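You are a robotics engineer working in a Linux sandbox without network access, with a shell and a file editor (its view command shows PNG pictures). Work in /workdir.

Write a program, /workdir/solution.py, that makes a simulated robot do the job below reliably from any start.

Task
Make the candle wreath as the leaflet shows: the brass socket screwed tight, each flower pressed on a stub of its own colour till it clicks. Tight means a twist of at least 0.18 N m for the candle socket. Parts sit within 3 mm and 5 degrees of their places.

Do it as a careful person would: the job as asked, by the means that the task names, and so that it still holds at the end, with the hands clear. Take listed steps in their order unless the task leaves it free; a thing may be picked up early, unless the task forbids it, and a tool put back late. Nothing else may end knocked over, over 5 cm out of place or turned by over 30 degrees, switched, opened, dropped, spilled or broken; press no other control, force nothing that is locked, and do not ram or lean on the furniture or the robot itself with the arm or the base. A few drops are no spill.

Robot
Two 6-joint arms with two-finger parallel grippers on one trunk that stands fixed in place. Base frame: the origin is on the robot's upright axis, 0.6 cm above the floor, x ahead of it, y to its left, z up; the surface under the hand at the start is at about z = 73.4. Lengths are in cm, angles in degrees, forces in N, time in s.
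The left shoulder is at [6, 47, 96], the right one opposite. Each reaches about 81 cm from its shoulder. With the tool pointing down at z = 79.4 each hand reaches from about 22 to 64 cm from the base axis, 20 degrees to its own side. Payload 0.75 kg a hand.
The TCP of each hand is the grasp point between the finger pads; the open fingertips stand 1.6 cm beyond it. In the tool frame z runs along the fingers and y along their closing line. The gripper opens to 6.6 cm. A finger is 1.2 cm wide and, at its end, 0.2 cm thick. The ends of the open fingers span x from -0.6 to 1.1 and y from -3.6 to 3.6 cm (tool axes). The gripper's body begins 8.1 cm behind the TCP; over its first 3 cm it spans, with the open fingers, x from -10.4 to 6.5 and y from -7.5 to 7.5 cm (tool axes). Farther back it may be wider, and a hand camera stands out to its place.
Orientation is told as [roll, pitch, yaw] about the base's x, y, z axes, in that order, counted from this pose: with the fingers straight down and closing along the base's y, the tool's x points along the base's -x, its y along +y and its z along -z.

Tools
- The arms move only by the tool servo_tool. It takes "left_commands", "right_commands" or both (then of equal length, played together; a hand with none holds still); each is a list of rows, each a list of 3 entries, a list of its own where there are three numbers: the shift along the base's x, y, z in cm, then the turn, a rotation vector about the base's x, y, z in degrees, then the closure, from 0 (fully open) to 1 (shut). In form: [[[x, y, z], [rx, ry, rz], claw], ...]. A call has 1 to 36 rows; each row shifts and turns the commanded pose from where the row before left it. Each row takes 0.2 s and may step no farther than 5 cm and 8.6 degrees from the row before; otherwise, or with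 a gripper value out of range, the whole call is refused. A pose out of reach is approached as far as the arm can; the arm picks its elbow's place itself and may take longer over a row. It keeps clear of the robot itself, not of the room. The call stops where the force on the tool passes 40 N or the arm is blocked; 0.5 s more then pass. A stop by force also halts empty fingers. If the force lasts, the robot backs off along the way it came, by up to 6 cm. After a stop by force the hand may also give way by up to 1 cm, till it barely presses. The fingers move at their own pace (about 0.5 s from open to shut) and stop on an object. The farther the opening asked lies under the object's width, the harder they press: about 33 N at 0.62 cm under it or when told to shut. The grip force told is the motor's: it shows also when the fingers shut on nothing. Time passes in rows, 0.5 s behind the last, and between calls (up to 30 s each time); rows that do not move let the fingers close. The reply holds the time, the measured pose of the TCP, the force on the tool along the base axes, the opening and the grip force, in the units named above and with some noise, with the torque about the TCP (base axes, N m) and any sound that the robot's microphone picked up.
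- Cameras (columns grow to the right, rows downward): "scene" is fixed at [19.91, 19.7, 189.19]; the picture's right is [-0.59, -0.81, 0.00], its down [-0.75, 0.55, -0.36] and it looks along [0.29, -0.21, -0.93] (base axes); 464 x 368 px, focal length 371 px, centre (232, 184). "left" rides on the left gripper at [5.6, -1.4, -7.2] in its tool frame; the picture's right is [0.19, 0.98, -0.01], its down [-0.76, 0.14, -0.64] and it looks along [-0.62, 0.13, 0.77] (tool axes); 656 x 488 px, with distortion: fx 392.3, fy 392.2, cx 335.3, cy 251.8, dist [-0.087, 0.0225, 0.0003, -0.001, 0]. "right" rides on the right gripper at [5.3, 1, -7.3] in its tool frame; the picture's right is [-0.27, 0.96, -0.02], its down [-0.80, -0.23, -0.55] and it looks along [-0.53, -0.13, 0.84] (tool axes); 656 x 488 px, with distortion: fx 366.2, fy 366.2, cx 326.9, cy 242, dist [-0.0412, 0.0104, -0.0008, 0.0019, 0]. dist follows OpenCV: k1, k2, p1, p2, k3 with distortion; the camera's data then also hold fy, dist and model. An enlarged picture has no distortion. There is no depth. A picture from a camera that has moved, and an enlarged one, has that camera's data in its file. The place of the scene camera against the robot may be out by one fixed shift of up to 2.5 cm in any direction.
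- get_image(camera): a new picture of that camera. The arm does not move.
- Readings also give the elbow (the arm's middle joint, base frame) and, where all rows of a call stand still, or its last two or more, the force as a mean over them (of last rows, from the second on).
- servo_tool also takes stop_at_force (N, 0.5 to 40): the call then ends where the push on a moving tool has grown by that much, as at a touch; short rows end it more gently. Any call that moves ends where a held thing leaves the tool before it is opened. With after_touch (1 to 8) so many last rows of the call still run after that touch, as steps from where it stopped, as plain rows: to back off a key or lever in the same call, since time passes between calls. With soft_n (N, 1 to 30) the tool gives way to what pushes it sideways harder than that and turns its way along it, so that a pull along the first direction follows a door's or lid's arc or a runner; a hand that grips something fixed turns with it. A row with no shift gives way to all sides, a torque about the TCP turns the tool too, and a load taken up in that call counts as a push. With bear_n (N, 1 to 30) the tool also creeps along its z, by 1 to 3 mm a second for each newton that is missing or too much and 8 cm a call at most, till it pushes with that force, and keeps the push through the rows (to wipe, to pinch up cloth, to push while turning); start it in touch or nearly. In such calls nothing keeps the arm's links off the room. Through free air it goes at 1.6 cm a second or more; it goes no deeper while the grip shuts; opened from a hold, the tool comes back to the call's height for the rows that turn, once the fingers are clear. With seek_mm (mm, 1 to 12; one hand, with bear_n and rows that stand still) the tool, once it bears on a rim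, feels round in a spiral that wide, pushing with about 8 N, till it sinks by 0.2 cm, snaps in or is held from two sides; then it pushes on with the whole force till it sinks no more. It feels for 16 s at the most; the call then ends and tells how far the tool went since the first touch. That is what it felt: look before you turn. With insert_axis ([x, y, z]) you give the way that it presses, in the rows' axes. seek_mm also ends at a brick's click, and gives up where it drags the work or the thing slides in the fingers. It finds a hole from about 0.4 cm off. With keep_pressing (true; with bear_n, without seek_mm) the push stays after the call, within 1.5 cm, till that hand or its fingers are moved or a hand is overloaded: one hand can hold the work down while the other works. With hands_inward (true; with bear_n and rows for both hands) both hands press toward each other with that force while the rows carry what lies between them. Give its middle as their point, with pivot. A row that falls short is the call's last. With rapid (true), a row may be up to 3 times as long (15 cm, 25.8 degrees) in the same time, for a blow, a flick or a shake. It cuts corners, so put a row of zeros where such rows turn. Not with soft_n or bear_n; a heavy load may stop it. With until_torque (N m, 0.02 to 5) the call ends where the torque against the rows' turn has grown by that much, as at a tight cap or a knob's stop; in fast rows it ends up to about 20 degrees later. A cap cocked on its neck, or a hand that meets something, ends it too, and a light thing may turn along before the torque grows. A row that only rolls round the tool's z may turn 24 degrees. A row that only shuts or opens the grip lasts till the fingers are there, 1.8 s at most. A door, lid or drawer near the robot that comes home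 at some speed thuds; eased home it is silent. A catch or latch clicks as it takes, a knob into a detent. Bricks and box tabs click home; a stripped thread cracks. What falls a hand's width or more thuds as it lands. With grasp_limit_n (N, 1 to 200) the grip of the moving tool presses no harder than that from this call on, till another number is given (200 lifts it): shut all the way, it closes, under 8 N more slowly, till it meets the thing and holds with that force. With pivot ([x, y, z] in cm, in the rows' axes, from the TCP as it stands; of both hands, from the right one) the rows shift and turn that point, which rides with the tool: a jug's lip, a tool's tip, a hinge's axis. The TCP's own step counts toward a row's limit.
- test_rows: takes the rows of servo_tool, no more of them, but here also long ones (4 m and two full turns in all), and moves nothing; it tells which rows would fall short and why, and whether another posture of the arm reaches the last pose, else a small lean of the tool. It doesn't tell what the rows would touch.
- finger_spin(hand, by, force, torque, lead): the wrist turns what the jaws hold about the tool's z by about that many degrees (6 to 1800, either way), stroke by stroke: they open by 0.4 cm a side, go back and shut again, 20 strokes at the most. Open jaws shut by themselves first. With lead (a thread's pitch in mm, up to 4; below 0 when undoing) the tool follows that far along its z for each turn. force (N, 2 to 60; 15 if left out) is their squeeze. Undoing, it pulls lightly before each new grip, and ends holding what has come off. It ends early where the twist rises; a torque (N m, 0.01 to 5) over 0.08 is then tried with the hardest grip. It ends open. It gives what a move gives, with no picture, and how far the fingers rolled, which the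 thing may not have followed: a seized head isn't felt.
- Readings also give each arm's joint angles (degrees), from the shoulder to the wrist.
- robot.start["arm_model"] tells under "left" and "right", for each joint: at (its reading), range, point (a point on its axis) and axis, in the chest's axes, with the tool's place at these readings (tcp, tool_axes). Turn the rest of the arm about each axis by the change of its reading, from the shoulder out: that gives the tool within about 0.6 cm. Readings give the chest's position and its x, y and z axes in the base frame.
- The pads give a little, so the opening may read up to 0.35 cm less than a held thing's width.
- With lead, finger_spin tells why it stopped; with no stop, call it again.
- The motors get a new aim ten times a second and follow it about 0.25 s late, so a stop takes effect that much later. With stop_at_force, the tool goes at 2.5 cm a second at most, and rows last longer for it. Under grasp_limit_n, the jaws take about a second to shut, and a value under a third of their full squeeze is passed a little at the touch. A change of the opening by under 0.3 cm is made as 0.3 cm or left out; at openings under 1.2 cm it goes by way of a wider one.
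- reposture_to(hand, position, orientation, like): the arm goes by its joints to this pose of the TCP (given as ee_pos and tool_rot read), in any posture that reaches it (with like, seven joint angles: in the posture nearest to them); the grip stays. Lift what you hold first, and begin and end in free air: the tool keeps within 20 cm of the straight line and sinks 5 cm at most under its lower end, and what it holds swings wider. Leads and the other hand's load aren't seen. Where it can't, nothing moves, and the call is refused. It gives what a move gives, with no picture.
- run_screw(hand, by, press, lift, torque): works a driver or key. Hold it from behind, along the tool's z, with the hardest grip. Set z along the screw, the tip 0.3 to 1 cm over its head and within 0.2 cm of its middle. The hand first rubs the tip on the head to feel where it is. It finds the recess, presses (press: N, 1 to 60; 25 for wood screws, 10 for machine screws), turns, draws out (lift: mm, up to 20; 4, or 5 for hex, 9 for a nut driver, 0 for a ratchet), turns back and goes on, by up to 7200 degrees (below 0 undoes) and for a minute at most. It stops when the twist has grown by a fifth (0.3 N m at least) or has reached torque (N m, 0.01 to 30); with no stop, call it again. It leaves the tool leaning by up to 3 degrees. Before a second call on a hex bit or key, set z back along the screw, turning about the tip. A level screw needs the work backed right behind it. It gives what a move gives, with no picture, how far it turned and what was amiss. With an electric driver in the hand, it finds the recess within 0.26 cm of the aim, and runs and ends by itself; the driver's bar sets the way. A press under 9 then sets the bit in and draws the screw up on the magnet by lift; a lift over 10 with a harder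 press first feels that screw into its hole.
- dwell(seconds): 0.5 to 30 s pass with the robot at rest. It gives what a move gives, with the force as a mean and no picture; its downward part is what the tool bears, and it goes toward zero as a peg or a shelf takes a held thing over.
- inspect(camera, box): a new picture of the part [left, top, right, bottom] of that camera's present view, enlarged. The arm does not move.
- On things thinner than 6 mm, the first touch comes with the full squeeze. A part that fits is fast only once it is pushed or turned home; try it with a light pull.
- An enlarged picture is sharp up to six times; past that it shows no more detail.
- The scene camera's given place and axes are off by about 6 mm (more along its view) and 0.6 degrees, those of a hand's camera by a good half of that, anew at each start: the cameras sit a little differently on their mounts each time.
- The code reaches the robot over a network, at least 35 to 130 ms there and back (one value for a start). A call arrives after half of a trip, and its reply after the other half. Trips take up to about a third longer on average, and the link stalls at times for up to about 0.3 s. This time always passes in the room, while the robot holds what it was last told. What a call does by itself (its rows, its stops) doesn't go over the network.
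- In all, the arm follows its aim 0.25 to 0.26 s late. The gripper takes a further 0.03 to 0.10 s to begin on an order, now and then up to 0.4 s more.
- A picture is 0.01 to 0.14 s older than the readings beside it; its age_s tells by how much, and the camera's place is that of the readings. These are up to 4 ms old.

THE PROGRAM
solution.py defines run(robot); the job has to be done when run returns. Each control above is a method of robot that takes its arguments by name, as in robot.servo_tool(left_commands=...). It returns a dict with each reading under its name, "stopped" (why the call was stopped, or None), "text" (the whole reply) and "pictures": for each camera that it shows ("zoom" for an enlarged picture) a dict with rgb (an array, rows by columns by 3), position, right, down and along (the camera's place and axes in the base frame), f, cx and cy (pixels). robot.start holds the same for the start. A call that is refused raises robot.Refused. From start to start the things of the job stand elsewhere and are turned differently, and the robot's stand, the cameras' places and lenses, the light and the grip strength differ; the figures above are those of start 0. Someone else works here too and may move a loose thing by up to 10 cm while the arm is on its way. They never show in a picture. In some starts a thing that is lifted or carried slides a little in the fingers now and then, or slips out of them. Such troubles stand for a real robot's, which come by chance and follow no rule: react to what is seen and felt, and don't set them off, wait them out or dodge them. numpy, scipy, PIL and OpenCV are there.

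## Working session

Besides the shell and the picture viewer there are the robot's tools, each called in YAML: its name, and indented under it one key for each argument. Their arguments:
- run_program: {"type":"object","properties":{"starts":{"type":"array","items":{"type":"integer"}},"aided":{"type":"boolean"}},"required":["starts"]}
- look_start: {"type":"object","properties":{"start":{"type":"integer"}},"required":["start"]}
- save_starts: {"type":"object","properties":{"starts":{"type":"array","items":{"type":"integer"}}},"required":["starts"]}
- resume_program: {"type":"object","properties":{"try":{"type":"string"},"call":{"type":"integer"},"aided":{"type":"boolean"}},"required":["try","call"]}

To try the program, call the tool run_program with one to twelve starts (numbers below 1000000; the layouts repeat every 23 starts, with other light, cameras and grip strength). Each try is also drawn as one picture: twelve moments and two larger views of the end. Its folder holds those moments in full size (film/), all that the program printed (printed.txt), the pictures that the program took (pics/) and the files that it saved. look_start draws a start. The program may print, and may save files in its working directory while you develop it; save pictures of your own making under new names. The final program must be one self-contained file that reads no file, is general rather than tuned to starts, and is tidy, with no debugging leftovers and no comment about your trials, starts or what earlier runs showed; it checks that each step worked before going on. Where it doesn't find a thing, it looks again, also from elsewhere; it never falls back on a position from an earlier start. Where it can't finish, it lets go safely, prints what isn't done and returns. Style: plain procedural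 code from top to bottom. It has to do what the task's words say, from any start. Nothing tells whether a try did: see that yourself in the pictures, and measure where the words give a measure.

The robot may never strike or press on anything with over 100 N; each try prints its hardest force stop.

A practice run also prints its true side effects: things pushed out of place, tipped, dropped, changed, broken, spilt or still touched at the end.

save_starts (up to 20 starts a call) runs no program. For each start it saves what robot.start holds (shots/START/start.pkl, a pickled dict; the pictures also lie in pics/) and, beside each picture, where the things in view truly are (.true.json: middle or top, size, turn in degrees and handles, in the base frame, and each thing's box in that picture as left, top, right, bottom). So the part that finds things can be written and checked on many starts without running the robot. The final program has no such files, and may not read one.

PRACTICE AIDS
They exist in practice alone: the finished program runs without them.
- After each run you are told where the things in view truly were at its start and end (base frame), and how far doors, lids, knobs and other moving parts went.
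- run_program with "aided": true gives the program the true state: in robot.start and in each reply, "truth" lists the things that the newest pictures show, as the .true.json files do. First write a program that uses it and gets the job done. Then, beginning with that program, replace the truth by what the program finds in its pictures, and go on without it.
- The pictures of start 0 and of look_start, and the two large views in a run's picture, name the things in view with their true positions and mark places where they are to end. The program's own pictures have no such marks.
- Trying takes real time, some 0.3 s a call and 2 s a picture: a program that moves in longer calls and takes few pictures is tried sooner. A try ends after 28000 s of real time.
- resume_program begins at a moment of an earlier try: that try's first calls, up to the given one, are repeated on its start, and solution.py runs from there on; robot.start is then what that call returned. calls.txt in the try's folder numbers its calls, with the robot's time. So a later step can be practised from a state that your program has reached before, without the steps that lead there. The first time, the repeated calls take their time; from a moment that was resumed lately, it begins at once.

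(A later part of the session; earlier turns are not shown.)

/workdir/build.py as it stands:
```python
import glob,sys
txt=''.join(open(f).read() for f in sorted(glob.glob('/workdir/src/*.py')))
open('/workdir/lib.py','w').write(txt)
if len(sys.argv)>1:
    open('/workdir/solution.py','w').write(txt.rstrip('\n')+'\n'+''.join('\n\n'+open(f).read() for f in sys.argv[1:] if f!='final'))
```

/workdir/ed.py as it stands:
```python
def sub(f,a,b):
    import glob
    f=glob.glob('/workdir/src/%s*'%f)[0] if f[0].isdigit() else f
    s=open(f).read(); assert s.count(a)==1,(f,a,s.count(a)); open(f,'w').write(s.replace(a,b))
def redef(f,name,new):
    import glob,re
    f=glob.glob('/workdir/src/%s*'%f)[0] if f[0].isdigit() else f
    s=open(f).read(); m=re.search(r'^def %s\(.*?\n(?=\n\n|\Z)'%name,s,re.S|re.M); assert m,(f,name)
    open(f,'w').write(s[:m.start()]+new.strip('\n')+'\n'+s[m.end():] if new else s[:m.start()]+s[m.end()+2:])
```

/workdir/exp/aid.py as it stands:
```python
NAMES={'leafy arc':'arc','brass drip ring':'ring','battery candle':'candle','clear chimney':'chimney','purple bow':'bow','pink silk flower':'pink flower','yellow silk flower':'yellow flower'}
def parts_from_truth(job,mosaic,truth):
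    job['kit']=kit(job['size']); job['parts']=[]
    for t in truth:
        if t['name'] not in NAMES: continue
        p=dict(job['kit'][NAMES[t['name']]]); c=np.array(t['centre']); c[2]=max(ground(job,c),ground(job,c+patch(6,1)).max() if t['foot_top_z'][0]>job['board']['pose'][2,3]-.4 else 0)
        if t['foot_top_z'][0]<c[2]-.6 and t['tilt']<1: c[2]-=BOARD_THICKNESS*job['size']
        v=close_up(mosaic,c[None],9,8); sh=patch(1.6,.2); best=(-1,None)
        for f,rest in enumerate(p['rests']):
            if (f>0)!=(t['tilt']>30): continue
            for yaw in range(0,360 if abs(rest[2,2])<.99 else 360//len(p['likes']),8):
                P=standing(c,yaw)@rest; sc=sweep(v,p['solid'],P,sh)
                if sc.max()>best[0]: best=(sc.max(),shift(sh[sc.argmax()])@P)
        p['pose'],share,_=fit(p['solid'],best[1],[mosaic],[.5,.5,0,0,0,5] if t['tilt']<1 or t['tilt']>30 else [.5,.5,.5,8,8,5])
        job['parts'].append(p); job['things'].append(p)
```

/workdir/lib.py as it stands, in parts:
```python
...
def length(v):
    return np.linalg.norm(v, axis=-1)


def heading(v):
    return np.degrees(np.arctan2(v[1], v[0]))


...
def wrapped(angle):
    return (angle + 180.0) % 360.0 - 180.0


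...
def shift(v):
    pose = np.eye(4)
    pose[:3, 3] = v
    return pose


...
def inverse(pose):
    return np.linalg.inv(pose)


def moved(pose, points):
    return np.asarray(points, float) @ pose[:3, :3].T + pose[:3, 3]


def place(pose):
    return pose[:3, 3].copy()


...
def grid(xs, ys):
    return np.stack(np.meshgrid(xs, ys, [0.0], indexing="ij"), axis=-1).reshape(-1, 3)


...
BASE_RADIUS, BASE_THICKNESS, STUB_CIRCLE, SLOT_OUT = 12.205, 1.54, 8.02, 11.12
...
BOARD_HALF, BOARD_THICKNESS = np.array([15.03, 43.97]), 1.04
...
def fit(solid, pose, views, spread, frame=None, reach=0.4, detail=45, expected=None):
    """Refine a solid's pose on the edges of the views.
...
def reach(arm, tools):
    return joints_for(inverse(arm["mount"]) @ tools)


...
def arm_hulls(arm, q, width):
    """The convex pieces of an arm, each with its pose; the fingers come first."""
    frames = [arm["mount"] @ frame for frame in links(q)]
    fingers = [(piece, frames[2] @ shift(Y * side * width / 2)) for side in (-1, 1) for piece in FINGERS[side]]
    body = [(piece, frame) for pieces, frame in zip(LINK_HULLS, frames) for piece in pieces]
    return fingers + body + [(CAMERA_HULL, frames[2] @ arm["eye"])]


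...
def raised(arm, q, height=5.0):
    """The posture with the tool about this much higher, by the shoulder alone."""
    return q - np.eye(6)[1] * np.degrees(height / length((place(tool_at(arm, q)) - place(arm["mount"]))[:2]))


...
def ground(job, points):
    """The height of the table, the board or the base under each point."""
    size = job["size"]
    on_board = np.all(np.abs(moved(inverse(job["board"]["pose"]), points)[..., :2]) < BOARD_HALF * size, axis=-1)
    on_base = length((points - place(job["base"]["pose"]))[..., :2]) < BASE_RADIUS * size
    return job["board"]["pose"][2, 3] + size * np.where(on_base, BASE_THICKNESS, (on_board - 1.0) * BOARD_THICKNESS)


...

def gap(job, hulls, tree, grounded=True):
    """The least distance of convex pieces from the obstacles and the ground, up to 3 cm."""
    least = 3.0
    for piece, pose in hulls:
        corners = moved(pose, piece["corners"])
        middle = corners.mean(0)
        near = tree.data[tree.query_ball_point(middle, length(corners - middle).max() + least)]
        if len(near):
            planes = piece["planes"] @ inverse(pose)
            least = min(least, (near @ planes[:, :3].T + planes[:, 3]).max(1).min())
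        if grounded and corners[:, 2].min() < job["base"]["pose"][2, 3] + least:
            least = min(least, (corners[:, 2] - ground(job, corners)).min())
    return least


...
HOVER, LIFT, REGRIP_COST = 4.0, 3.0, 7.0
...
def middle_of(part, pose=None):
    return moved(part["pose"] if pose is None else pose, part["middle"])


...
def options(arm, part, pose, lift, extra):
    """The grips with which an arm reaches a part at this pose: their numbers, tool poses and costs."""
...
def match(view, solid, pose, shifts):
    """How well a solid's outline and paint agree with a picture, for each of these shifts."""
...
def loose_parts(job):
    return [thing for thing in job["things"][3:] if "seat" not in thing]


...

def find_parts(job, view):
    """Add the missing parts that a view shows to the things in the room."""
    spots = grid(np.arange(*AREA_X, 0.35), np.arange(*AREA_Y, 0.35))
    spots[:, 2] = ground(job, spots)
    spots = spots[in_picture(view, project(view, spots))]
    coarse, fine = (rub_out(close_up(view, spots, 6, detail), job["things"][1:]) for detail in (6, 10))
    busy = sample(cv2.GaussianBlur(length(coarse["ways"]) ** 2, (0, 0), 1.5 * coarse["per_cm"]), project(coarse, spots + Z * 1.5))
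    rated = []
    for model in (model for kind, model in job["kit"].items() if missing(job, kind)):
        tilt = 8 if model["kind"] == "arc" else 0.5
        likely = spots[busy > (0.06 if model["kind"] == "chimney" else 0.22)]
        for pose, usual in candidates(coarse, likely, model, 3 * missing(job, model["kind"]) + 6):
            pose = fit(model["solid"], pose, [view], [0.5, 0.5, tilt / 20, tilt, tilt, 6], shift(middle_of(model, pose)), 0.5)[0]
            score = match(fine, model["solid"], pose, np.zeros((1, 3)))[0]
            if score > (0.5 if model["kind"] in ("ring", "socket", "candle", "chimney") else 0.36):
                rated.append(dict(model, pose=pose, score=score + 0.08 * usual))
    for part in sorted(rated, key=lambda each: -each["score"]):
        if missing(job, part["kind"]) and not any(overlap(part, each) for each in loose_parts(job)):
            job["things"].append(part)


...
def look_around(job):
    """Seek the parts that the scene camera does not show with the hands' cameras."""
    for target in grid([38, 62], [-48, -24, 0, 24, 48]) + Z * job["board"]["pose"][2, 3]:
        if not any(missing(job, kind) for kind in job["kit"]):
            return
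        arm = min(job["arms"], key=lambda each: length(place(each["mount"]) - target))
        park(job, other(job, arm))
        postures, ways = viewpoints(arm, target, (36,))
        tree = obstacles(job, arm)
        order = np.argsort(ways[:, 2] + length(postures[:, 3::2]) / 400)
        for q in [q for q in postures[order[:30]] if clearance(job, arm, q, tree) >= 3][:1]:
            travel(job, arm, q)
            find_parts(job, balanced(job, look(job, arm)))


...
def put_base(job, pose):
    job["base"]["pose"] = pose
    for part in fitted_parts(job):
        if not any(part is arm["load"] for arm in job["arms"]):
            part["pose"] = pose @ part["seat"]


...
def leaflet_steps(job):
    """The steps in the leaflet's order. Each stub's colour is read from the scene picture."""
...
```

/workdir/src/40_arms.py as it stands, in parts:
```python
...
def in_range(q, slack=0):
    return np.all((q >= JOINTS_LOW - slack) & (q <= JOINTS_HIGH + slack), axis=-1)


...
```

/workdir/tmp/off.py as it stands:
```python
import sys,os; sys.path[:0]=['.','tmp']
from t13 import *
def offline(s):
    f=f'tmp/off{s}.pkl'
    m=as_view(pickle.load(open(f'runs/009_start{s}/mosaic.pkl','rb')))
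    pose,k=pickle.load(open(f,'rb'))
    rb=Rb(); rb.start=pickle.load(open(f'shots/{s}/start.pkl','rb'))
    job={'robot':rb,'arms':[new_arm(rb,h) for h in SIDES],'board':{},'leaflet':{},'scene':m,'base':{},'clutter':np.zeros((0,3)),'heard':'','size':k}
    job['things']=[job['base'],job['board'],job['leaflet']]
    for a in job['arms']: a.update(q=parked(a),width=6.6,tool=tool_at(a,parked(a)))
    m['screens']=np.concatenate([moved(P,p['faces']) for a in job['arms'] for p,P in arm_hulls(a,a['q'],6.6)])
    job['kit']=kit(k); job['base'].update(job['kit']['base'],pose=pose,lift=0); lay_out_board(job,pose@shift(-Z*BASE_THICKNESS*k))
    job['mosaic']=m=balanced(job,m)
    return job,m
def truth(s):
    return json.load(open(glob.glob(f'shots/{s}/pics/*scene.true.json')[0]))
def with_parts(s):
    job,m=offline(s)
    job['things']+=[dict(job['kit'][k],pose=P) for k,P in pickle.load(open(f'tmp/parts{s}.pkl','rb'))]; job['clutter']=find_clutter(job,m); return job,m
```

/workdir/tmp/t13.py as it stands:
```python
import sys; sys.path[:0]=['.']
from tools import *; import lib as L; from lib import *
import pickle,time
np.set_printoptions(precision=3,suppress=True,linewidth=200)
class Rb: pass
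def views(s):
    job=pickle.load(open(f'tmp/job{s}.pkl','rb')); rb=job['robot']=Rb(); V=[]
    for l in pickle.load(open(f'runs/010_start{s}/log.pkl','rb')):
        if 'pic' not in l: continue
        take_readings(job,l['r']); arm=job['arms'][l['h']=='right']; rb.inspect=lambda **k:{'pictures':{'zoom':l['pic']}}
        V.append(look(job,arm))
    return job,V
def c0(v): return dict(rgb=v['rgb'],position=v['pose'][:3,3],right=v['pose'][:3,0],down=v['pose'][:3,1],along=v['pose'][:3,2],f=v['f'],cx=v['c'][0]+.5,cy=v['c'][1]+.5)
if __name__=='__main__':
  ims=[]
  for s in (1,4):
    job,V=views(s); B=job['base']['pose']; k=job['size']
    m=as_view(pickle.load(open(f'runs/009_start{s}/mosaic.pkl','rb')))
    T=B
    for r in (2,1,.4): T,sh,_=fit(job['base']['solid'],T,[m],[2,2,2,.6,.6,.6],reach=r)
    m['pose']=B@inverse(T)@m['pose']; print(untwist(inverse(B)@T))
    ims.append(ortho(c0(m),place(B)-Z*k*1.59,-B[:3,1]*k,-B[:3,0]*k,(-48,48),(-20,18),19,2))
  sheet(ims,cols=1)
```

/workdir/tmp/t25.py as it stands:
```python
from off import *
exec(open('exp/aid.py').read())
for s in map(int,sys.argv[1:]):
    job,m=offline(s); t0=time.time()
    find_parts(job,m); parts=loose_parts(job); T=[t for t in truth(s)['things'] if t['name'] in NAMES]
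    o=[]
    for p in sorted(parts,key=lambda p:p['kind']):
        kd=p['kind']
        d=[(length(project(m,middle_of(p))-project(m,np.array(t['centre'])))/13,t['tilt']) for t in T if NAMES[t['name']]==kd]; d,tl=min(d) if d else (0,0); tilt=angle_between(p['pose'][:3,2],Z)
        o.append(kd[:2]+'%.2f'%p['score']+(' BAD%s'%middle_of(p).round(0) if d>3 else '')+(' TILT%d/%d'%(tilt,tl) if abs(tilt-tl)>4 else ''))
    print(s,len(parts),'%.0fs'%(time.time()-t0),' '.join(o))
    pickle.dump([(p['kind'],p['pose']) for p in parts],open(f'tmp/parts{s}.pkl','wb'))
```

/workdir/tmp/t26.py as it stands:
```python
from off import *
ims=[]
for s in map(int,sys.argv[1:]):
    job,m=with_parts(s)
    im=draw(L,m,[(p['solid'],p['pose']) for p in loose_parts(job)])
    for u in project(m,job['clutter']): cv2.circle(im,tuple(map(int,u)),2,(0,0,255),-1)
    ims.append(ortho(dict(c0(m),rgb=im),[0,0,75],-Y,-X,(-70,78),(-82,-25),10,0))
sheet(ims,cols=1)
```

```bash
cd /workdir && cat > tmp/t31.py <<'E'
from off import *
job,m=with_parts(int(sys.argv[1]))
steps=leaflet_steps(job); put_base(job,steps[2]['berth'])
for p in loose_parts(job):
    if length(middle_of(p)[:2]-eval(sys.argv[2]))>2: continue
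    for a in job['arms']:
        g,T,c=options(a,p,p['pose'],LIFT,0); c=c+p['poor'][g]/2
        for i in np.argsort(c)[::max(1,len(c)//14)]:
            q0=reach(a,T[i]@shift(-Z*HOVER)); o=[]
            for nm,q in (('at',reach(a,T[i])),('hov',q0),('rai',raised(a,q0))):
                H=arm_hulls(a,q,p['widths'][g[i]]+.7)
                for t in job['things']+[{'kind':'clutter'}]:
                    tr=cKDTree(moved(t['pose'],t['solid']['skin']) if 'pose' in t else job['clutter'])
                    for k,h in enumerate(H):
                        d=gap(job,[h],tr,t is job['base'])
                        if d<(.12 if k<4 else .9): o.append('%s:%s/%d %.1f'%(nm,t['kind'][:4],k,d))
            print(a['hand'],'%.1f'%c[i],reach(a,T[i]).round(0),T[i][:3,2].round(2),o[:5])
E
python3 tmp/t31.py 4 '(61,-31)'; python3 tmp/t31.py 4 '(62,8.5)'
```

```text
right 0.3 [ 17.  59.  51.  -1.  68. -71.] [ 0.05 -0.01 -1.  ] ['at:base/3 -0.1']
right 1.0 [ 10.  53.  64.  16.  56. 101.] [ 0.09  0.25 -0.96] ['at:base/1 -0.2', 'at:base/3 0.1']
right 1.4 [14. 62. 45. 14. 73. 77.] [-0.05  0.23 -0.97] ['at:base/1 -0.2', 'at:base/3 -0.0']
right 1.9 [ 20.  66.  39. -15.  81. 123.] [ 0.01 -0.26 -0.96] ['at:base/1 -0.2', 'at:base/3 0.1']
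right 3.0 [  4.  45.  86.  43.  35. -86.] [ 0.32  0.41 -0.85] ['at:base/1 -0.1', 'at:base/3 -0.3']
right 4.5 [ 17.  63.  43.  -6.  77. -39.] [-0.02 -0.12 -0.99] ['at:base/3 -0.1']
right 5.2 [ 21.  62.  44.  -9.  74. 114.] [ 0.05 -0.14 -0.99] ['at:base/1 -0.2', 'at:base/3 0.1']
right 5.8 [ 23.  60.  48. -10.  70. 101.] [ 0.09 -0.13 -0.99] ['at:base/1 -0.2', 'at:base/3 0.0']
right 6.3 [  -2.   48.   94.   89.   43. -134.] [ 0.47  0.66 -0.59] ['at:base/1 -0.1', 'at:base/3 -0.3', 'at:base/10 -0.1', 'at:boar/10 -0.4', 'at:chim/8 0.1']
right 7.5 [ 19.  67.  37. -19.  88. 131.] [-0.07 -0.37 -0.93] ['at:base/1 -0.3', 'at:base/3 -0.0']
right 9.2 [-2. 53. 92. 97. 49. 38.] [ 0.49  0.73 -0.48] ['at:base/1 -0.3', 'at:base/3 -0.1', 'at:base/9 -4.4', 'at:boar/9 -0.6', 'at:arc/2 -0.4']
right 9.9 [ 18.  58.  54. -16.  71. 117.] [ 0.03 -0.27 -0.96] ['at:base/1 -0.2', 'at:base/3 0.0']
right 10.7 [  8.  44.  90.  41.  24. 110.] [ 0.41  0.33 -0.85] ['at:base/1 -0.3', 'at:base/3 -0.0', 'at:arc/1 0.0', 'at:chim/9 0.4', 'hov:chim/9 -0.5']
right 12.3 [ 37.  63.  67. -73.  66. -53.] [ 0.63 -0.62 -0.46] ['at:base/0 -1.0', 'at:base/1 -0.1', 'at:base/2 0.0', 'at:base/3 -0.3', 'at:base/7 -1.0']
right 14.8 [  -1.   56.   90.  104.   55. -147.] [ 0.5   0.79 -0.36] ['at:base/1 -0.0', 'at:base/3 -0.3', 'at:base/10 -3.1', 'at:arc/7 0.5', 'at:arc/3 0.0']
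left 10.4 [-26.  68.  39. -22.  49.  47.] [ 0.25 -0.45 -0.86] ['at:base/1 -0.3', 'at:base/3 -0.2', 'at:arc/1 0.0']
left 10.5 [-25.  64.  50. -36.  39.  60.] [ 0.3  -0.54 -0.78] ['at:base/1 -0.3', 'at:base/3 -0.3', 'at:arc/1 0.0', 'at:sock/0 -0.2']
left 10.5 [-45.  64.  49.  37.  41. -62.] [ 0.62 -0.07 -0.78] ['at:base/1 -0.3', 'at:base/3 -0.4', 'at:arc/3 0.1']
left 11.0 [ -26.   66.   42.  -23.   48. -131.] [ 0.25 -0.45 -0.86] ['at:base/1 -0.2', 'at:base/3 -0.3', 'at:arc/3 0.1', 'at:sock/2 -0.3']
left 11.1 [ -24.   63.   52.  -37.   38. -118.] [ 0.3  -0.54 -0.78] ['at:base/1 -0.3', 'at:base/3 -0.3', 'at:arc/3 0.1', 'at:sock/2 -1.0']
left 11.1 [-45.  64.  51.  38.  40. 117.] [ 0.62 -0.07 -0.78] ['at:base/1 -0.4', 'at:base/3 -0.3', 'at:arc/1 0.1', 'at:yell/9 0.9']
left 11.6 [-46.  63.  56.  54.  35. -79.] [ 0.72 -0.08 -0.69] ['at:base/1 -0.4', 'at:base/3 -0.4', 'at:base/10 0.6', 'at:arc/3 0.1', 'at:yell/10 0.7']
left 11.6 [-23.  62.  58. -54.  33.  78.] [ 0.35 -0.63 -0.7 ] ['at:base/1 -0.4', 'at:base/3 -0.3', 'at:base/10 0.7', 'at:arc/1 0.0', 'at:sock/0 -0.9']
left 11.9 [-46.  63.  58.  56.  34.  99.] [ 0.72 -0.08 -0.69] ['at:base/1 -0.4', 'at:base/3 -0.4', 'at:base/9 -0.6', 'at:arc/1 0.1', 'at:yell/9 -0.1']
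left 11.9 [ -23.   62.   59.  -55.   33. -100.] [ 0.35 -0.63 -0.7 ] ['at:base/1 -0.3', 'at:base/3 -0.4', 'at:base/9 -0.5', 'at:boar/9 0.4', 'at:arc/3 0.0']
left 12.8 [-48.  63.  62.  76.  33.  79.] [ 0.8  -0.09 -0.59] ['at:base/1 -0.4', 'at:base/3 -0.4', 'at:base/9 -2.6', 'at:arc/1 0.1', 'at:yell/7 0.6']
left 12.9 [-22.  62.  64. -76.  32. -79.] [ 0.39 -0.7  -0.6 ] ['at:base/1 -0.3', 'at:base/3 -0.4', 'at:base/9 -2.5', 'at:boar/9 -0.8', 'at:arc/3 0.0']
left 13.0 [-47.  62.  61.  74.  34. -99.] [ 0.8  -0.09 -0.59] ['at:base/1 -0.4', 'at:base/3 -0.4', 'at:base/10 -0.8', 'at:arc/3 0.1', 'at:yell/10 0.4']
left 13.1 [-22.  62.  63. -75.  32.  99.] [ 0.39 -0.7  -0.6 ] ['at:base/1 -0.4', 'at:base/3 -0.3', 'at:base/10 -0.7', 'at:arc/1 0.0', 'at:sock/0 -1.1']
left 13.9 [-49.  64.  65.  93.  36.  62.] [ 0.87 -0.09 -0.48] ['at:base/1 -0.4', 'at:base/3 -0.4', 'at:base/9 -4.5', 'at:arc/1 0.1', 'at:yell/7 -0.6']
left 14.0 [-21.  63.  66. -95.  35. -60.] [ 0.42 -0.77 -0.49] ['at:base/1 -0.3', 'at:base/3 -0.4', 'at:base/9 -4.4', 'at:boar/9 -0.8', 'at:arc/3 0.0']
left 14.4 [ -48.   64.   65.   92.   36. -117.] [ 0.87 -0.09 -0.48] ['at:base/1 -0.4', 'at:base/3 -0.4', 'at:base/10 -2.5', 'at:arc/3 0.1', 'at:yell/7 0.1']
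left 14.5 [-21.  63.  66. -94.  35. 118.] [ 0.42 -0.77 -0.49] ['at:base/1 -0.4', 'at:base/3 -0.3', 'at:base/10 -2.3', 'at:arc/1 0.0', 'at:sock/0 -1.1']
left 15.1 [-49.  66.  66. 106.  42.  49.] [ 0.93 -0.1  -0.36] ['at:base/0 -0.6', 'at:base/1 -0.4', 'at:base/2 -0.6', 'at:base/3 -0.3', 'at:base/7 0.8']
left 15.1 [ -20.   65.   67. -108.   41.  -47.] [ 0.44 -0.82 -0.37] ['at:base/0 -0.4', 'at:base/1 -0.3', 'at:base/2 -0.5', 'at:base/3 -0.3', 'at:base/7 0.8']
left 15.9 [ -49.   66.   66.  106.   42. -130.] [ 0.93 -0.1  -0.36] ['at:base/1 -0.3', 'at:base/3 -0.4', 'at:base/10 -4.0', 'at:ring/8 0.8', 'at:arc/3 0.0']
left 16.0 [ -20.   65.   67. -107.   40.  132.] [ 0.44 -0.82 -0.37] ['at:base/1 -0.3', 'at:base/3 -0.3', 'at:base/10 -3.9', 'at:boar/8 0.8', 'at:arc/1 0.1']
```

```bash
cd /workdir && python3 - <<'E'
from ed import *
sub('62','''def find_parts(job, view):''','''def grounded(job, solid, pose, view):
    """The pose, shifted along the line of sight till the solid just touches the ground."""
    ray = moved(pose, solid["skin"]).mean(0) - place(view["pose"])
    points = moved(pose, solid["edge"])
    return shift(-ray / ray[2] * np.percentile(points[:, 2] - ground(job, points), 2)) @ pose


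def find_parts(job, view):''')
sub('62','''        tilt = 8 if model["kind"] == "arc" else 0.5
''','')
sub('62','''            pose = fit(model["solid"], pose, [view], [0.5, 0.5, tilt / 20, tilt, tilt, 6], shift(middle_of(model, pose)), 0.5)[0]
            score = match(fine, model["solid"], pose, np.zeros((1, 3)))[0]
            if score > (0.5 if model["kind"] in ("ring", "socket", "candle", "chimney") else 0.36):
                rated.append(dict(model, pose=pose, score=score + 0.08 * usual))
''','''            for tilt in (0, 8) if model["kind"] in ("arc", "ring", "bow") else (0,):
                found = fit(model["solid"], pose, [view], [0.5, 0.5, 0, tilt, tilt, 6], shift(middle_of(model, pose)), 0.5)[0]
                found = grounded(job, model["solid"], found, view)
                score = match(fine, model["solid"], found, np.zeros((1, 3)))[0]
                if score > (0.5 if model["kind"] in ("ring", "socket", "candle", "chimney") else 0.36):
                    rated.append(dict(model, pose=found, score=score + 0.08 * usual - 0.006 * tilt))
''')
sub('45','def gap(job, hulls, tree, grounded=True):','def gap(job, hulls, tree, with_ground=True):')
sub('45','if grounded and','if with_ground and')
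sub('tmp/t25.py',"if abs(tilt-tl)>4 else ''))","if abs(tilt-tl)>3 else '')+' Z%.1f'%dz*int(abs(dz)>.35))")
sub('tmp/t25.py',"d,tl=min(d) if d else (0,0);","d,tl,dz=min(d) if d else (0,0,0);")
sub('tmp/t25.py',"/13,t['tilt'])","/13,t['tilt'],moved(p['pose'],p['solid']['edge'])[:,2].min()-ground(job,np.zeros(3))-t['foot_top_z'][0]+min(x['foot_top_z'][0] for x in T if x['tilt']<1))")
E
python3 build.py; export OMP_NUM_THREADS=1 OPENBLAS_NUM_THREADS=1; (python3 tmp/t25.py 0 1 2 3 4 5 > tmp/o1 2>&1 &  python3 tmp/t25.py 6 7 8 9 10 11 > tmp/o2 2>&1; wait); cat tmp/o1 tmp/o2
```

```text
0 17 53s ar0.98 ar0.97 ar0.95 ar0.92 TILT14/10 bo0.86 ca0.94 ch0.87 pi0.80 pi0.78 pi0.76 pi0.74 ri1.02 so0.93 ye0.82 ye0.78 ye0.74 ye0.74
1 17 42s ar0.99 ar0.97 ar0.96 ar0.89 bo0.57 ca0.74 ch0.84 pi0.80 pi0.78 pi0.78 pi0.77 ri0.97 so0.90 ye0.80 ye0.77 ye0.72 ye0.68
2 17 42s ar0.98 ar0.94 TILT0/10 ar0.93 ar0.92 TILT11/8 bo0.65 ca0.95 ch0.87 pi0.78 pi0.76 pi0.74 pi0.72 ri1.00 so0.89 ye0.77 ye0.73 ye0.72 ye0.70
3 17 57s ar1.01 ar0.99 ar0.96 ar0.94 bo0.67 ca0.94 ch0.96 pi0.82 pi0.77 pi0.76 pi0.75 ri1.02 so0.83 ye0.77 ye0.71 ye0.71 ye0.70
4 17 44s ar1.00 ar0.95 ar0.95 ar0.94 bo0.71 ca0.98 ch0.85 pi0.77 pi0.72 pi0.70 pi0.68 ri0.99 so0.91 ye0.80 ye0.76 ye0.76 ye0.70
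5 17 62s ar0.98 ar0.97 ar0.92 ar0.88 bo0.81 ca0.94 ch0.78 pi0.82 pi0.76 pi0.73 pi0.73 ri1.00 so0.92 ye0.76 ye0.75 ye0.73 ye0.42 TILT60/0
6 17 45s ar0.95 ar0.95 ar0.94 ar0.94 TILT22/18 bo0.65 ca0.90 ch0.89 pi0.82 pi0.82 pi0.80 pi0.79 ri0.98 so0.94 ye0.77 ye0.76 ye0.70 ye0.69
7 17 42s ar0.99 ar0.98 ar0.98 ar0.96 bo0.78 ca0.71 ch0.88 pi0.76 pi0.76 Z1.0 pi0.75 pi0.75 ri1.02 so0.97 ye0.78 ye0.76 ye0.75 ye0.75
8 17 47s ar1.00 ar0.99 ar0.95 ar0.94 bo0.73 ca0.96 ch0.85 pi0.77 pi0.71 pi0.69 pi0.49 ri1.00 so0.96 ye0.72 ye0.69 ye0.67 ye0.64
9 17 47s ar0.96 ar0.96 ar0.96 ar0.95 bo0.84 ca0.91 ch0.89 pi0.83 pi0.78 pi0.78 pi0.76 ri1.01 so0.90 ye0.72 ye0.69 ye0.57 ye0.55
10 17 49s ar0.93 TILT17/14 ar0.89 TILT4/0 ar0.88 ar0.83 bo0.92 ca0.98 ch0.86 Z0.7 pi0.83 pi0.78 pi0.77 BAD[37. 47. 76.] pi0.77 ri0.90 so0.91 ye0.72 ye0.70 ye0.68 ye0.59
11 17 51s ar1.01 ar1.00 ar0.95 ar0.94 bo0.69 ca0.90 ch0.83 pi0.77 pi0.76 pi0.73 pi0.71 ri0.99 so0.92 ye0.79 ye0.77 ye0.75 ye0.73
```

```bash
cd /workdir && python3 - <<'E'
from ed import *
redef('45','ground','''
def ground(job, points, inset=0.0):
    """The height of the table, the board or the base under each point."""
    size = job["size"]
    on_board = np.all(np.abs(moved(inverse(job["board"]["pose"]), points)[..., :2]) < BOARD_HALF * size - inset, axis=-1)
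    on_base = length((points - place(job["base"]["pose"]))[..., :2]) < BASE_RADIUS * size - inset
    return job["board"]["pose"][2, 3] + size * np.where(on_base, BASE_THICKNESS, (on_board - 1.0) * BOARD_THICKNESS)
''')
sub('62','points[:, 2] - ground(job, points), 2)','points[:, 2] - ground(job, points, 0.6), 2)')
sub('62','''    """Seek the parts that the scene camera does not show with the hands' cameras."""
    for target in grid([38, 62], [-48, -24, 0, 24, 48]) + Z * job["board"]["pose"][2, 3]:
''','''    """Seek the parts that the scene camera does not show clearly with the hands' cameras."""
    doubtful = [middle_of(part) for part in loose_parts(job) if part["score"] < 0.56]
    job["things"] = [thing for thing in job["things"] if "seat" in thing or thing.get("score", 1) >= 0.56]
    for target in [*doubtful, *(grid([38, 62], [-48, -24, 0, 24, 48]) + Z * job["board"]["pose"][2, 3])]:
''')
E
python3 build.py; export OMP_NUM_THREADS=1 OPENBLAS_NUM_THREADS=1; (python3 tmp/t25.py 7 &  python3 tmp/t25.py 10; wait);  (timeout 500 python3 tmp/t29.py 0 1 2 3 4 5 > tmp/o1 2>&1 &  timeout 500 python3 tmp/t29.py 6 7 8 9 10 11 > tmp/o2 2>&1; wait); cat tmp/o1 tmp/o2 | grep -E "==|TROUBLE|ROUTE|slide|total|Error|File|[0-9][0-9]s$|>.*>.*>"
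```

```text
7 17 42s ar0.99 ar0.98 ar0.98 ar0.96 bo0.78 ca0.71 ch0.88 pi0.76 pi0.76 Z1.0 pi0.75 pi0.75 ri1.02 so0.97 ye0.78 ye0.76 ye0.75 ye0.75
10 17 46s ar0.93 TILT17/14 ar0.89 TILT4/0 ar0.88 ar0.83 bo0.92 ca0.98 ch0.86 Z0.7 pi0.83 pi0.78 pi0.77 BAD[37. 47. 76.] pi0.77 ri0.90 so0.91 ye0.72 ye0.70 ye0.68 ye0.59
== layout 0 size 0.96 [55.136  0.509 76.3  ] [array([-10. ,   7.9]), array([-6.7,  5.7])] far 55.0
  slide L[38 10][e72 l7 o2.0]>pi[e124 l8 o5.7]  L[54  0][e46 l15 o2.0]>ba[e93 l15 o5.1]  
  slide L[44  8][e85 l0 o2.0]>ba[e72 l0 o5.1]  
   arc    TROUBLE no hand gets at the arc 0s
  slide L[47  6][e82 l15 o2.0]>ba[e46 l15 o5.1]  
total 11
== layout 1 size 0.99 [61.705  7.94  76.3  ] [array([-11. ,   7.1]), array([-6.2,  7. ])] far 55.0
  slide L[46 24][e81 l7 o2.0]>pi[e135 l8 o5.8]  L[61  8][e52 l7 o2.0]>ba[e98 l7 o5.2]  
  slide L[58 28][e56 l0 o2.0]>ye[e123 l0 o5.8]  L[50 15][e92 l0 o2.0]>ba[e81 l0 o5.2]  
   arc    TROUBLE no hand gets at the arc 0s
  slide L[54 15][e88 l7 o2.0]>ba[e52 l7 o5.2]  
total 10
== layout 2 size 0.99 [ 52.87  -10.749  76.3  ] [array([-2. , -4.2]), array([-2. , -4.2])] far 55.1
  slide R[ 52 -11][e73 l0 o2.0]>ba[e88 l0 o5.1]  
   arc    TROUBLE no hand gets at the arc 0s
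  slide R[ 50 -15][e88 l0 o2.0]>ba[e73 l0 o5.1]  
total 7
== layout 3 size 1.00 [56.777  3.229 76.3  ] [array([-6.6,  6.6]), array([-6.6,  6.6])] far 57.7
  slide L[56  3][e50 l7 o2.0]>ba[e87 l7 o5.2]  
   arc    TROUBLE no hand gets at the arc 0s
  slide L[49 10][e87 l7 o2.0]>ba[e50 l7 o5.2]  
total 9
== layout 4 size 0.96 [ 52.929 -11.416  76.3  ] [array([-2.9, -2.7]), array([-2.9, -2.7])] far 55.0
  slide R[ 52 -11][e76 l0 o2.0]>ba[e89 l0 o5.0]  
  slide R[ 49 -14][e89 l0 o2.0]>ba[e76 l0 o5.0]  
total 7
== layout 5 size 0.95 [55.155  6.189 76.3  ] [array([-6.4,  6. ]), array([-6.4,  6. ])] far 55.1
  slide L[39  6][e56 l7 o2.0]>ca[e128 l8 o4.1]  L[54  6][e54 l0 o2.0]>ba[e88 l0 o5.0]  
  slide L[48 12][e88 l0 o2.0]>ba[e54 l0 o5.0]  
total 6
== layout 6 size 0.97 [53.778 -1.415 76.3  ] [array([-10.1,   8.6]), array([-6.9,  6.3])] far 54.8
  slide R[53 -1][e59 l15 o2.0]>ba[e43 l15 o5.1]  
  slide L[42  7][e85 l0 o2.0]>ba[e73 l0 o5.1]  
   arc    TROUBLE no hand gets at the arc 0s
   pink f TROUBLE no hand gets at the pink flower 13s
  slide R[46  5][e49 l15 o2.0]>ba[e59 l15 o5.1]  
total 36
== layout 7 size 0.92 [52.682 -9.056 76.3  ] [array([-2.8, -3.9]), array([-2.8, -3.9])] far 55.5
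  slide R[52 -9][e73 l0 o2.0]>ba[e88 l0 o4.9]  
  slide R[ 49 -13][e88 l0 o2.0]>ba[e73 l0 o4.9]  
total 11
== layout 8 size 1.00 [55.466  4.866 76.3  ] [array([-6.8,  6.4]), array([-6.8,  6.4])] far 55.7
  slide L[54  5][e50 l0 o2.0]>ba[e87 l0 o5.2]  
  slide L[47 11][e87 l0 o2.0]>ba[e50 l0 o5.2]  
total 8
== layout 9 size 0.98 [53.252 -9.97  76.3  ] [array([-4.9, -2.2]), array([-4.9, -2.2])] far 54.8
  slide R[ 52 -10][e71 l0 o2.0]>ba[e88 l0 o5.1]  
  slide R[ 47 -12][e88 l0 o2.0]>ba[e71 l0 o5.1]  
total 7
== layout 10 size 0.98 [55.918  9.276 76.3  ] [array([-6.9,  3.7]), array([-6.9,  3.7])] far 54.8
  slide L[55  9][e62 l0 o2.0]>ba[e89 l0 o5.1]  
   arc    TROUBLE no hand gets at the arc 0s
  slide L[48 13][e89 l0 o2.0]>ba[e62 l0 o5.1]  
total 6
== layout 11 size 0.94 [60.408  6.288 76.3  ] [array([-10.5,   7.8]), array([-7. ,  5.3])] far 54.9
  slide L[66 24][e43 l30 o2.0]>ar[e106 l30 o5.4]  L[59  6][e48 l15 o2.0]>ba[e96 l15 o5.0]  
  slide L[49 14][e87 l0 o2.0]>ba[e72 l0 o5.0]  
   arc    TROUBLE no hand gets at the arc 1s
   arc    TROUBLE no hand gets at the arc 1s
  slide L[52 11][e84 l15 o2.0]>ba[e48 l15 o5.0]  
total 8
```

```bash
cd /workdir && export OMP_NUM_THREADS=1 OPENBLAS_NUM_THREADS=1; for s in 0 1 2 3 6 10 11; do echo "== $s"; python3 tmp/t30.py $s arc | grep -B3 -m1 -A0 "inf"; done; cat tmp/o2 | grep -A22 "layout 6"
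```

```text
== 0
[ 74.705 -40.974  74.826] 175.27883783723482
   left 0 0 99
   right 0 0 99
      inf 0 0.2s
== 1
[76.444 41.118 75.813] -166.99455413857436
   left 0 0 99
   right 0 0 99
      inf 0 0.2s
== 2
[73.702 20.18  75.401] 134.64050639146
   left 0 0 99
   right 0 0 99
      inf 0 0.2s
== 3
[ 67.544 -16.845  75.81 ] -167.96983875912707
   left 0 0 99
   right 0 0 99
      inf 0 0.2s
== 6
[68.506 42.322 75.516] -166.57601669566228
   left 0 0 99
   right 0 0 99
      inf 0 0.2s
== 10
[65.012 -8.986 75.82 ] -147.16261639873414
   left 0 0 99
   right 0 0 99
      inf 0 0.2s
== 11
[77.496 37.995 74.856] -168.00294325863663
   left 0 0 99
   right 0 0 99
      inf 0 0.2s
== layout 6 size 0.97 [53.778 -1.415 76.3  ] [array([-10.1,   8.6]), array([-6.9,  6.3])] far 54.8
  slide R[53 -1][e59 l15 o2.0]>ba[e43 l15 o5.1]  
   ring   L[58 51][e70 l0 o1.0]>ri[e60 l0 o1.0]  0s
   socket L[48 30][e95 l0 o2.0]>so[e61 l0 o2.0]  0s
  slide L[42  7][e85 l0 o2.0]>ba[e73 l0 o5.1]  
   arc    L[62 20][e43 l23 o2.0]>ar[e85 l22 o2.0]  1s
   arc    R[ 63 -17][e55 l22 o2.0]>ar[e51 l22 o2.0]  0s
   arc    R[ 65 -42][e52 l7 o2.0]>ar[e109 l7 o5.5]  L[ 28 -12][e50 l15 o2.0]>ar[e72 l15 o2.0]  1s
   arc    TROUBLE no hand gets at the arc 0s
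   pink f L[38 24][e116 l22 o2.0]>pi[e64 l22 o2.0]  6s
   pink f R[ 49 -18][e90 l22 o2.0]>pi[e60 l22 o2.0]  6s
   pink f L[37 32][e123 l22 o2.0]>pi[e95 l22 o2.0]  6s
   pink f TROUBLE no hand gets at the pink flower 13s
   yellow L[46 23][e100 l23 o2.0]>ye[e43 l22 o2.0]  0s
   yellow R[ 52 -38][e61 l45 o2.0]>ye[e37 l45 o2.0]  0s
   yellow R[ 41 -20][e108 l23 o2.0]>ye[e76 l22 o2.0]  0s
   yellow R[ 35 -27][e122 l23 o2.0]>ye[e53 l22 o2.0]  0s
  slide R[46  5][e49 l15 o2.0]>ba[e59 l15 o5.1]  
   bow    L[57 40][e82 l38 o0.8]>bo[e70 l52 o0.8]  0s
   candle R[ 51 -49][e105 l22 o2.0]>ca[e41 l22 o2.0]  0s
   chimne R[ 42 -41][e111 l30 o1.7]>ch[e57 l30 o1.7]  0s
total 36
== layout 7 size 0.92 [52.682 -9.056 76.3  ] [array([-2.8, -3.9]), array([-2.8, -3.9])] far 55.5
```

```bash
cd /workdir && cat > tmp/t32.py <<'E'
from off import *
for s,xy in ((0,(74.7,-41)),(1,(76.4,41)),(2,(73.7,20.2)),(3,(67.5,-16.8)),(6,(68.5,42.3)),(10,(65,-9)),(11,(77.5,38))):
    job,m=with_parts(s); p=min(loose_parts(job),key=lambda p:length(middle_of(p)[:2]-xy))
    a=min(job['arms'],key=lambda a:length(place(a['mount'])-middle_of(p))); d=middle_of(p)-place(a['mount'])
    T=p['pose']@p['grips']; q=reach(a,T); ok=in_range(q)
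    print(s,'far %.1f'%length(d[:2]),'off %.0f'%wrapped(heading(p['pose'][:3,0])-heading(d)),'tilt',p['pose'][:3,2].round(2),ok.sum(),(ok&(np.abs(T[:,2,1])<.4)).sum(),(ok&in_range(reach(a,T@shift(-Z*HOVER)))).sum(),(ok&in_range(reach(a,shift(Z*3)@T))).sum())
print(np.unique(p['poor'].round(1),return_counts=True))
E
python3 tmp/t32.py; grep -n "arc" src_v1/60_grips.py; grep -n "JOINTS_LOW, J" src_v1/40_arms.py; python3 tmp/t26.py 3 10 11
```

```text
0 far 69.0 off 170 tilt [ 0. -0.  1.] 0 0 0 0
1 far 70.7 off -162 tilt [-0. -0.  1.] 0 0 0 0
2 far 72.8 off 156 tilt [ 0.18 -0.06  0.98] 0 0 0 0
3 far 68.5 off 166 tilt [0. 0. 1.] 0 0 0 0
6 far 62.7 off -162 tilt [0.37 0.09 0.92] 0 0 0 0
10 far 70.2 off -180 tilt [ 0. -0.  1.] 0 0 0 0
11 far 72.1 off -161 tilt [0. 0. 1.] 0 0 0 0
(array([ 0. ,  0.2,  0.6,  1.4,  2.6,  7.5,  8.1, 10.1, 15. , 15.6, 17.6]), array([ 40,  82,  80,  88, 136, 112, 196, 270,  60, 144, 258]))
33:        "arc": (arc_solid(), [((toward(angle) - X) * STUB_CIRCLE + Z * 1.1, toward(angle), 3.62, (angle / 20) ** 2)
59:    lean = np.degrees(np.arccos(np.clip(-tools[..., 2, 2], -1, 1)))
8:JOINTS_LOW, JOINTS_HIGH = np.array([-120, -50, 24, -140, 16, -165]), np.array([120, 68.5, 150, 140, 120, 165])
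```

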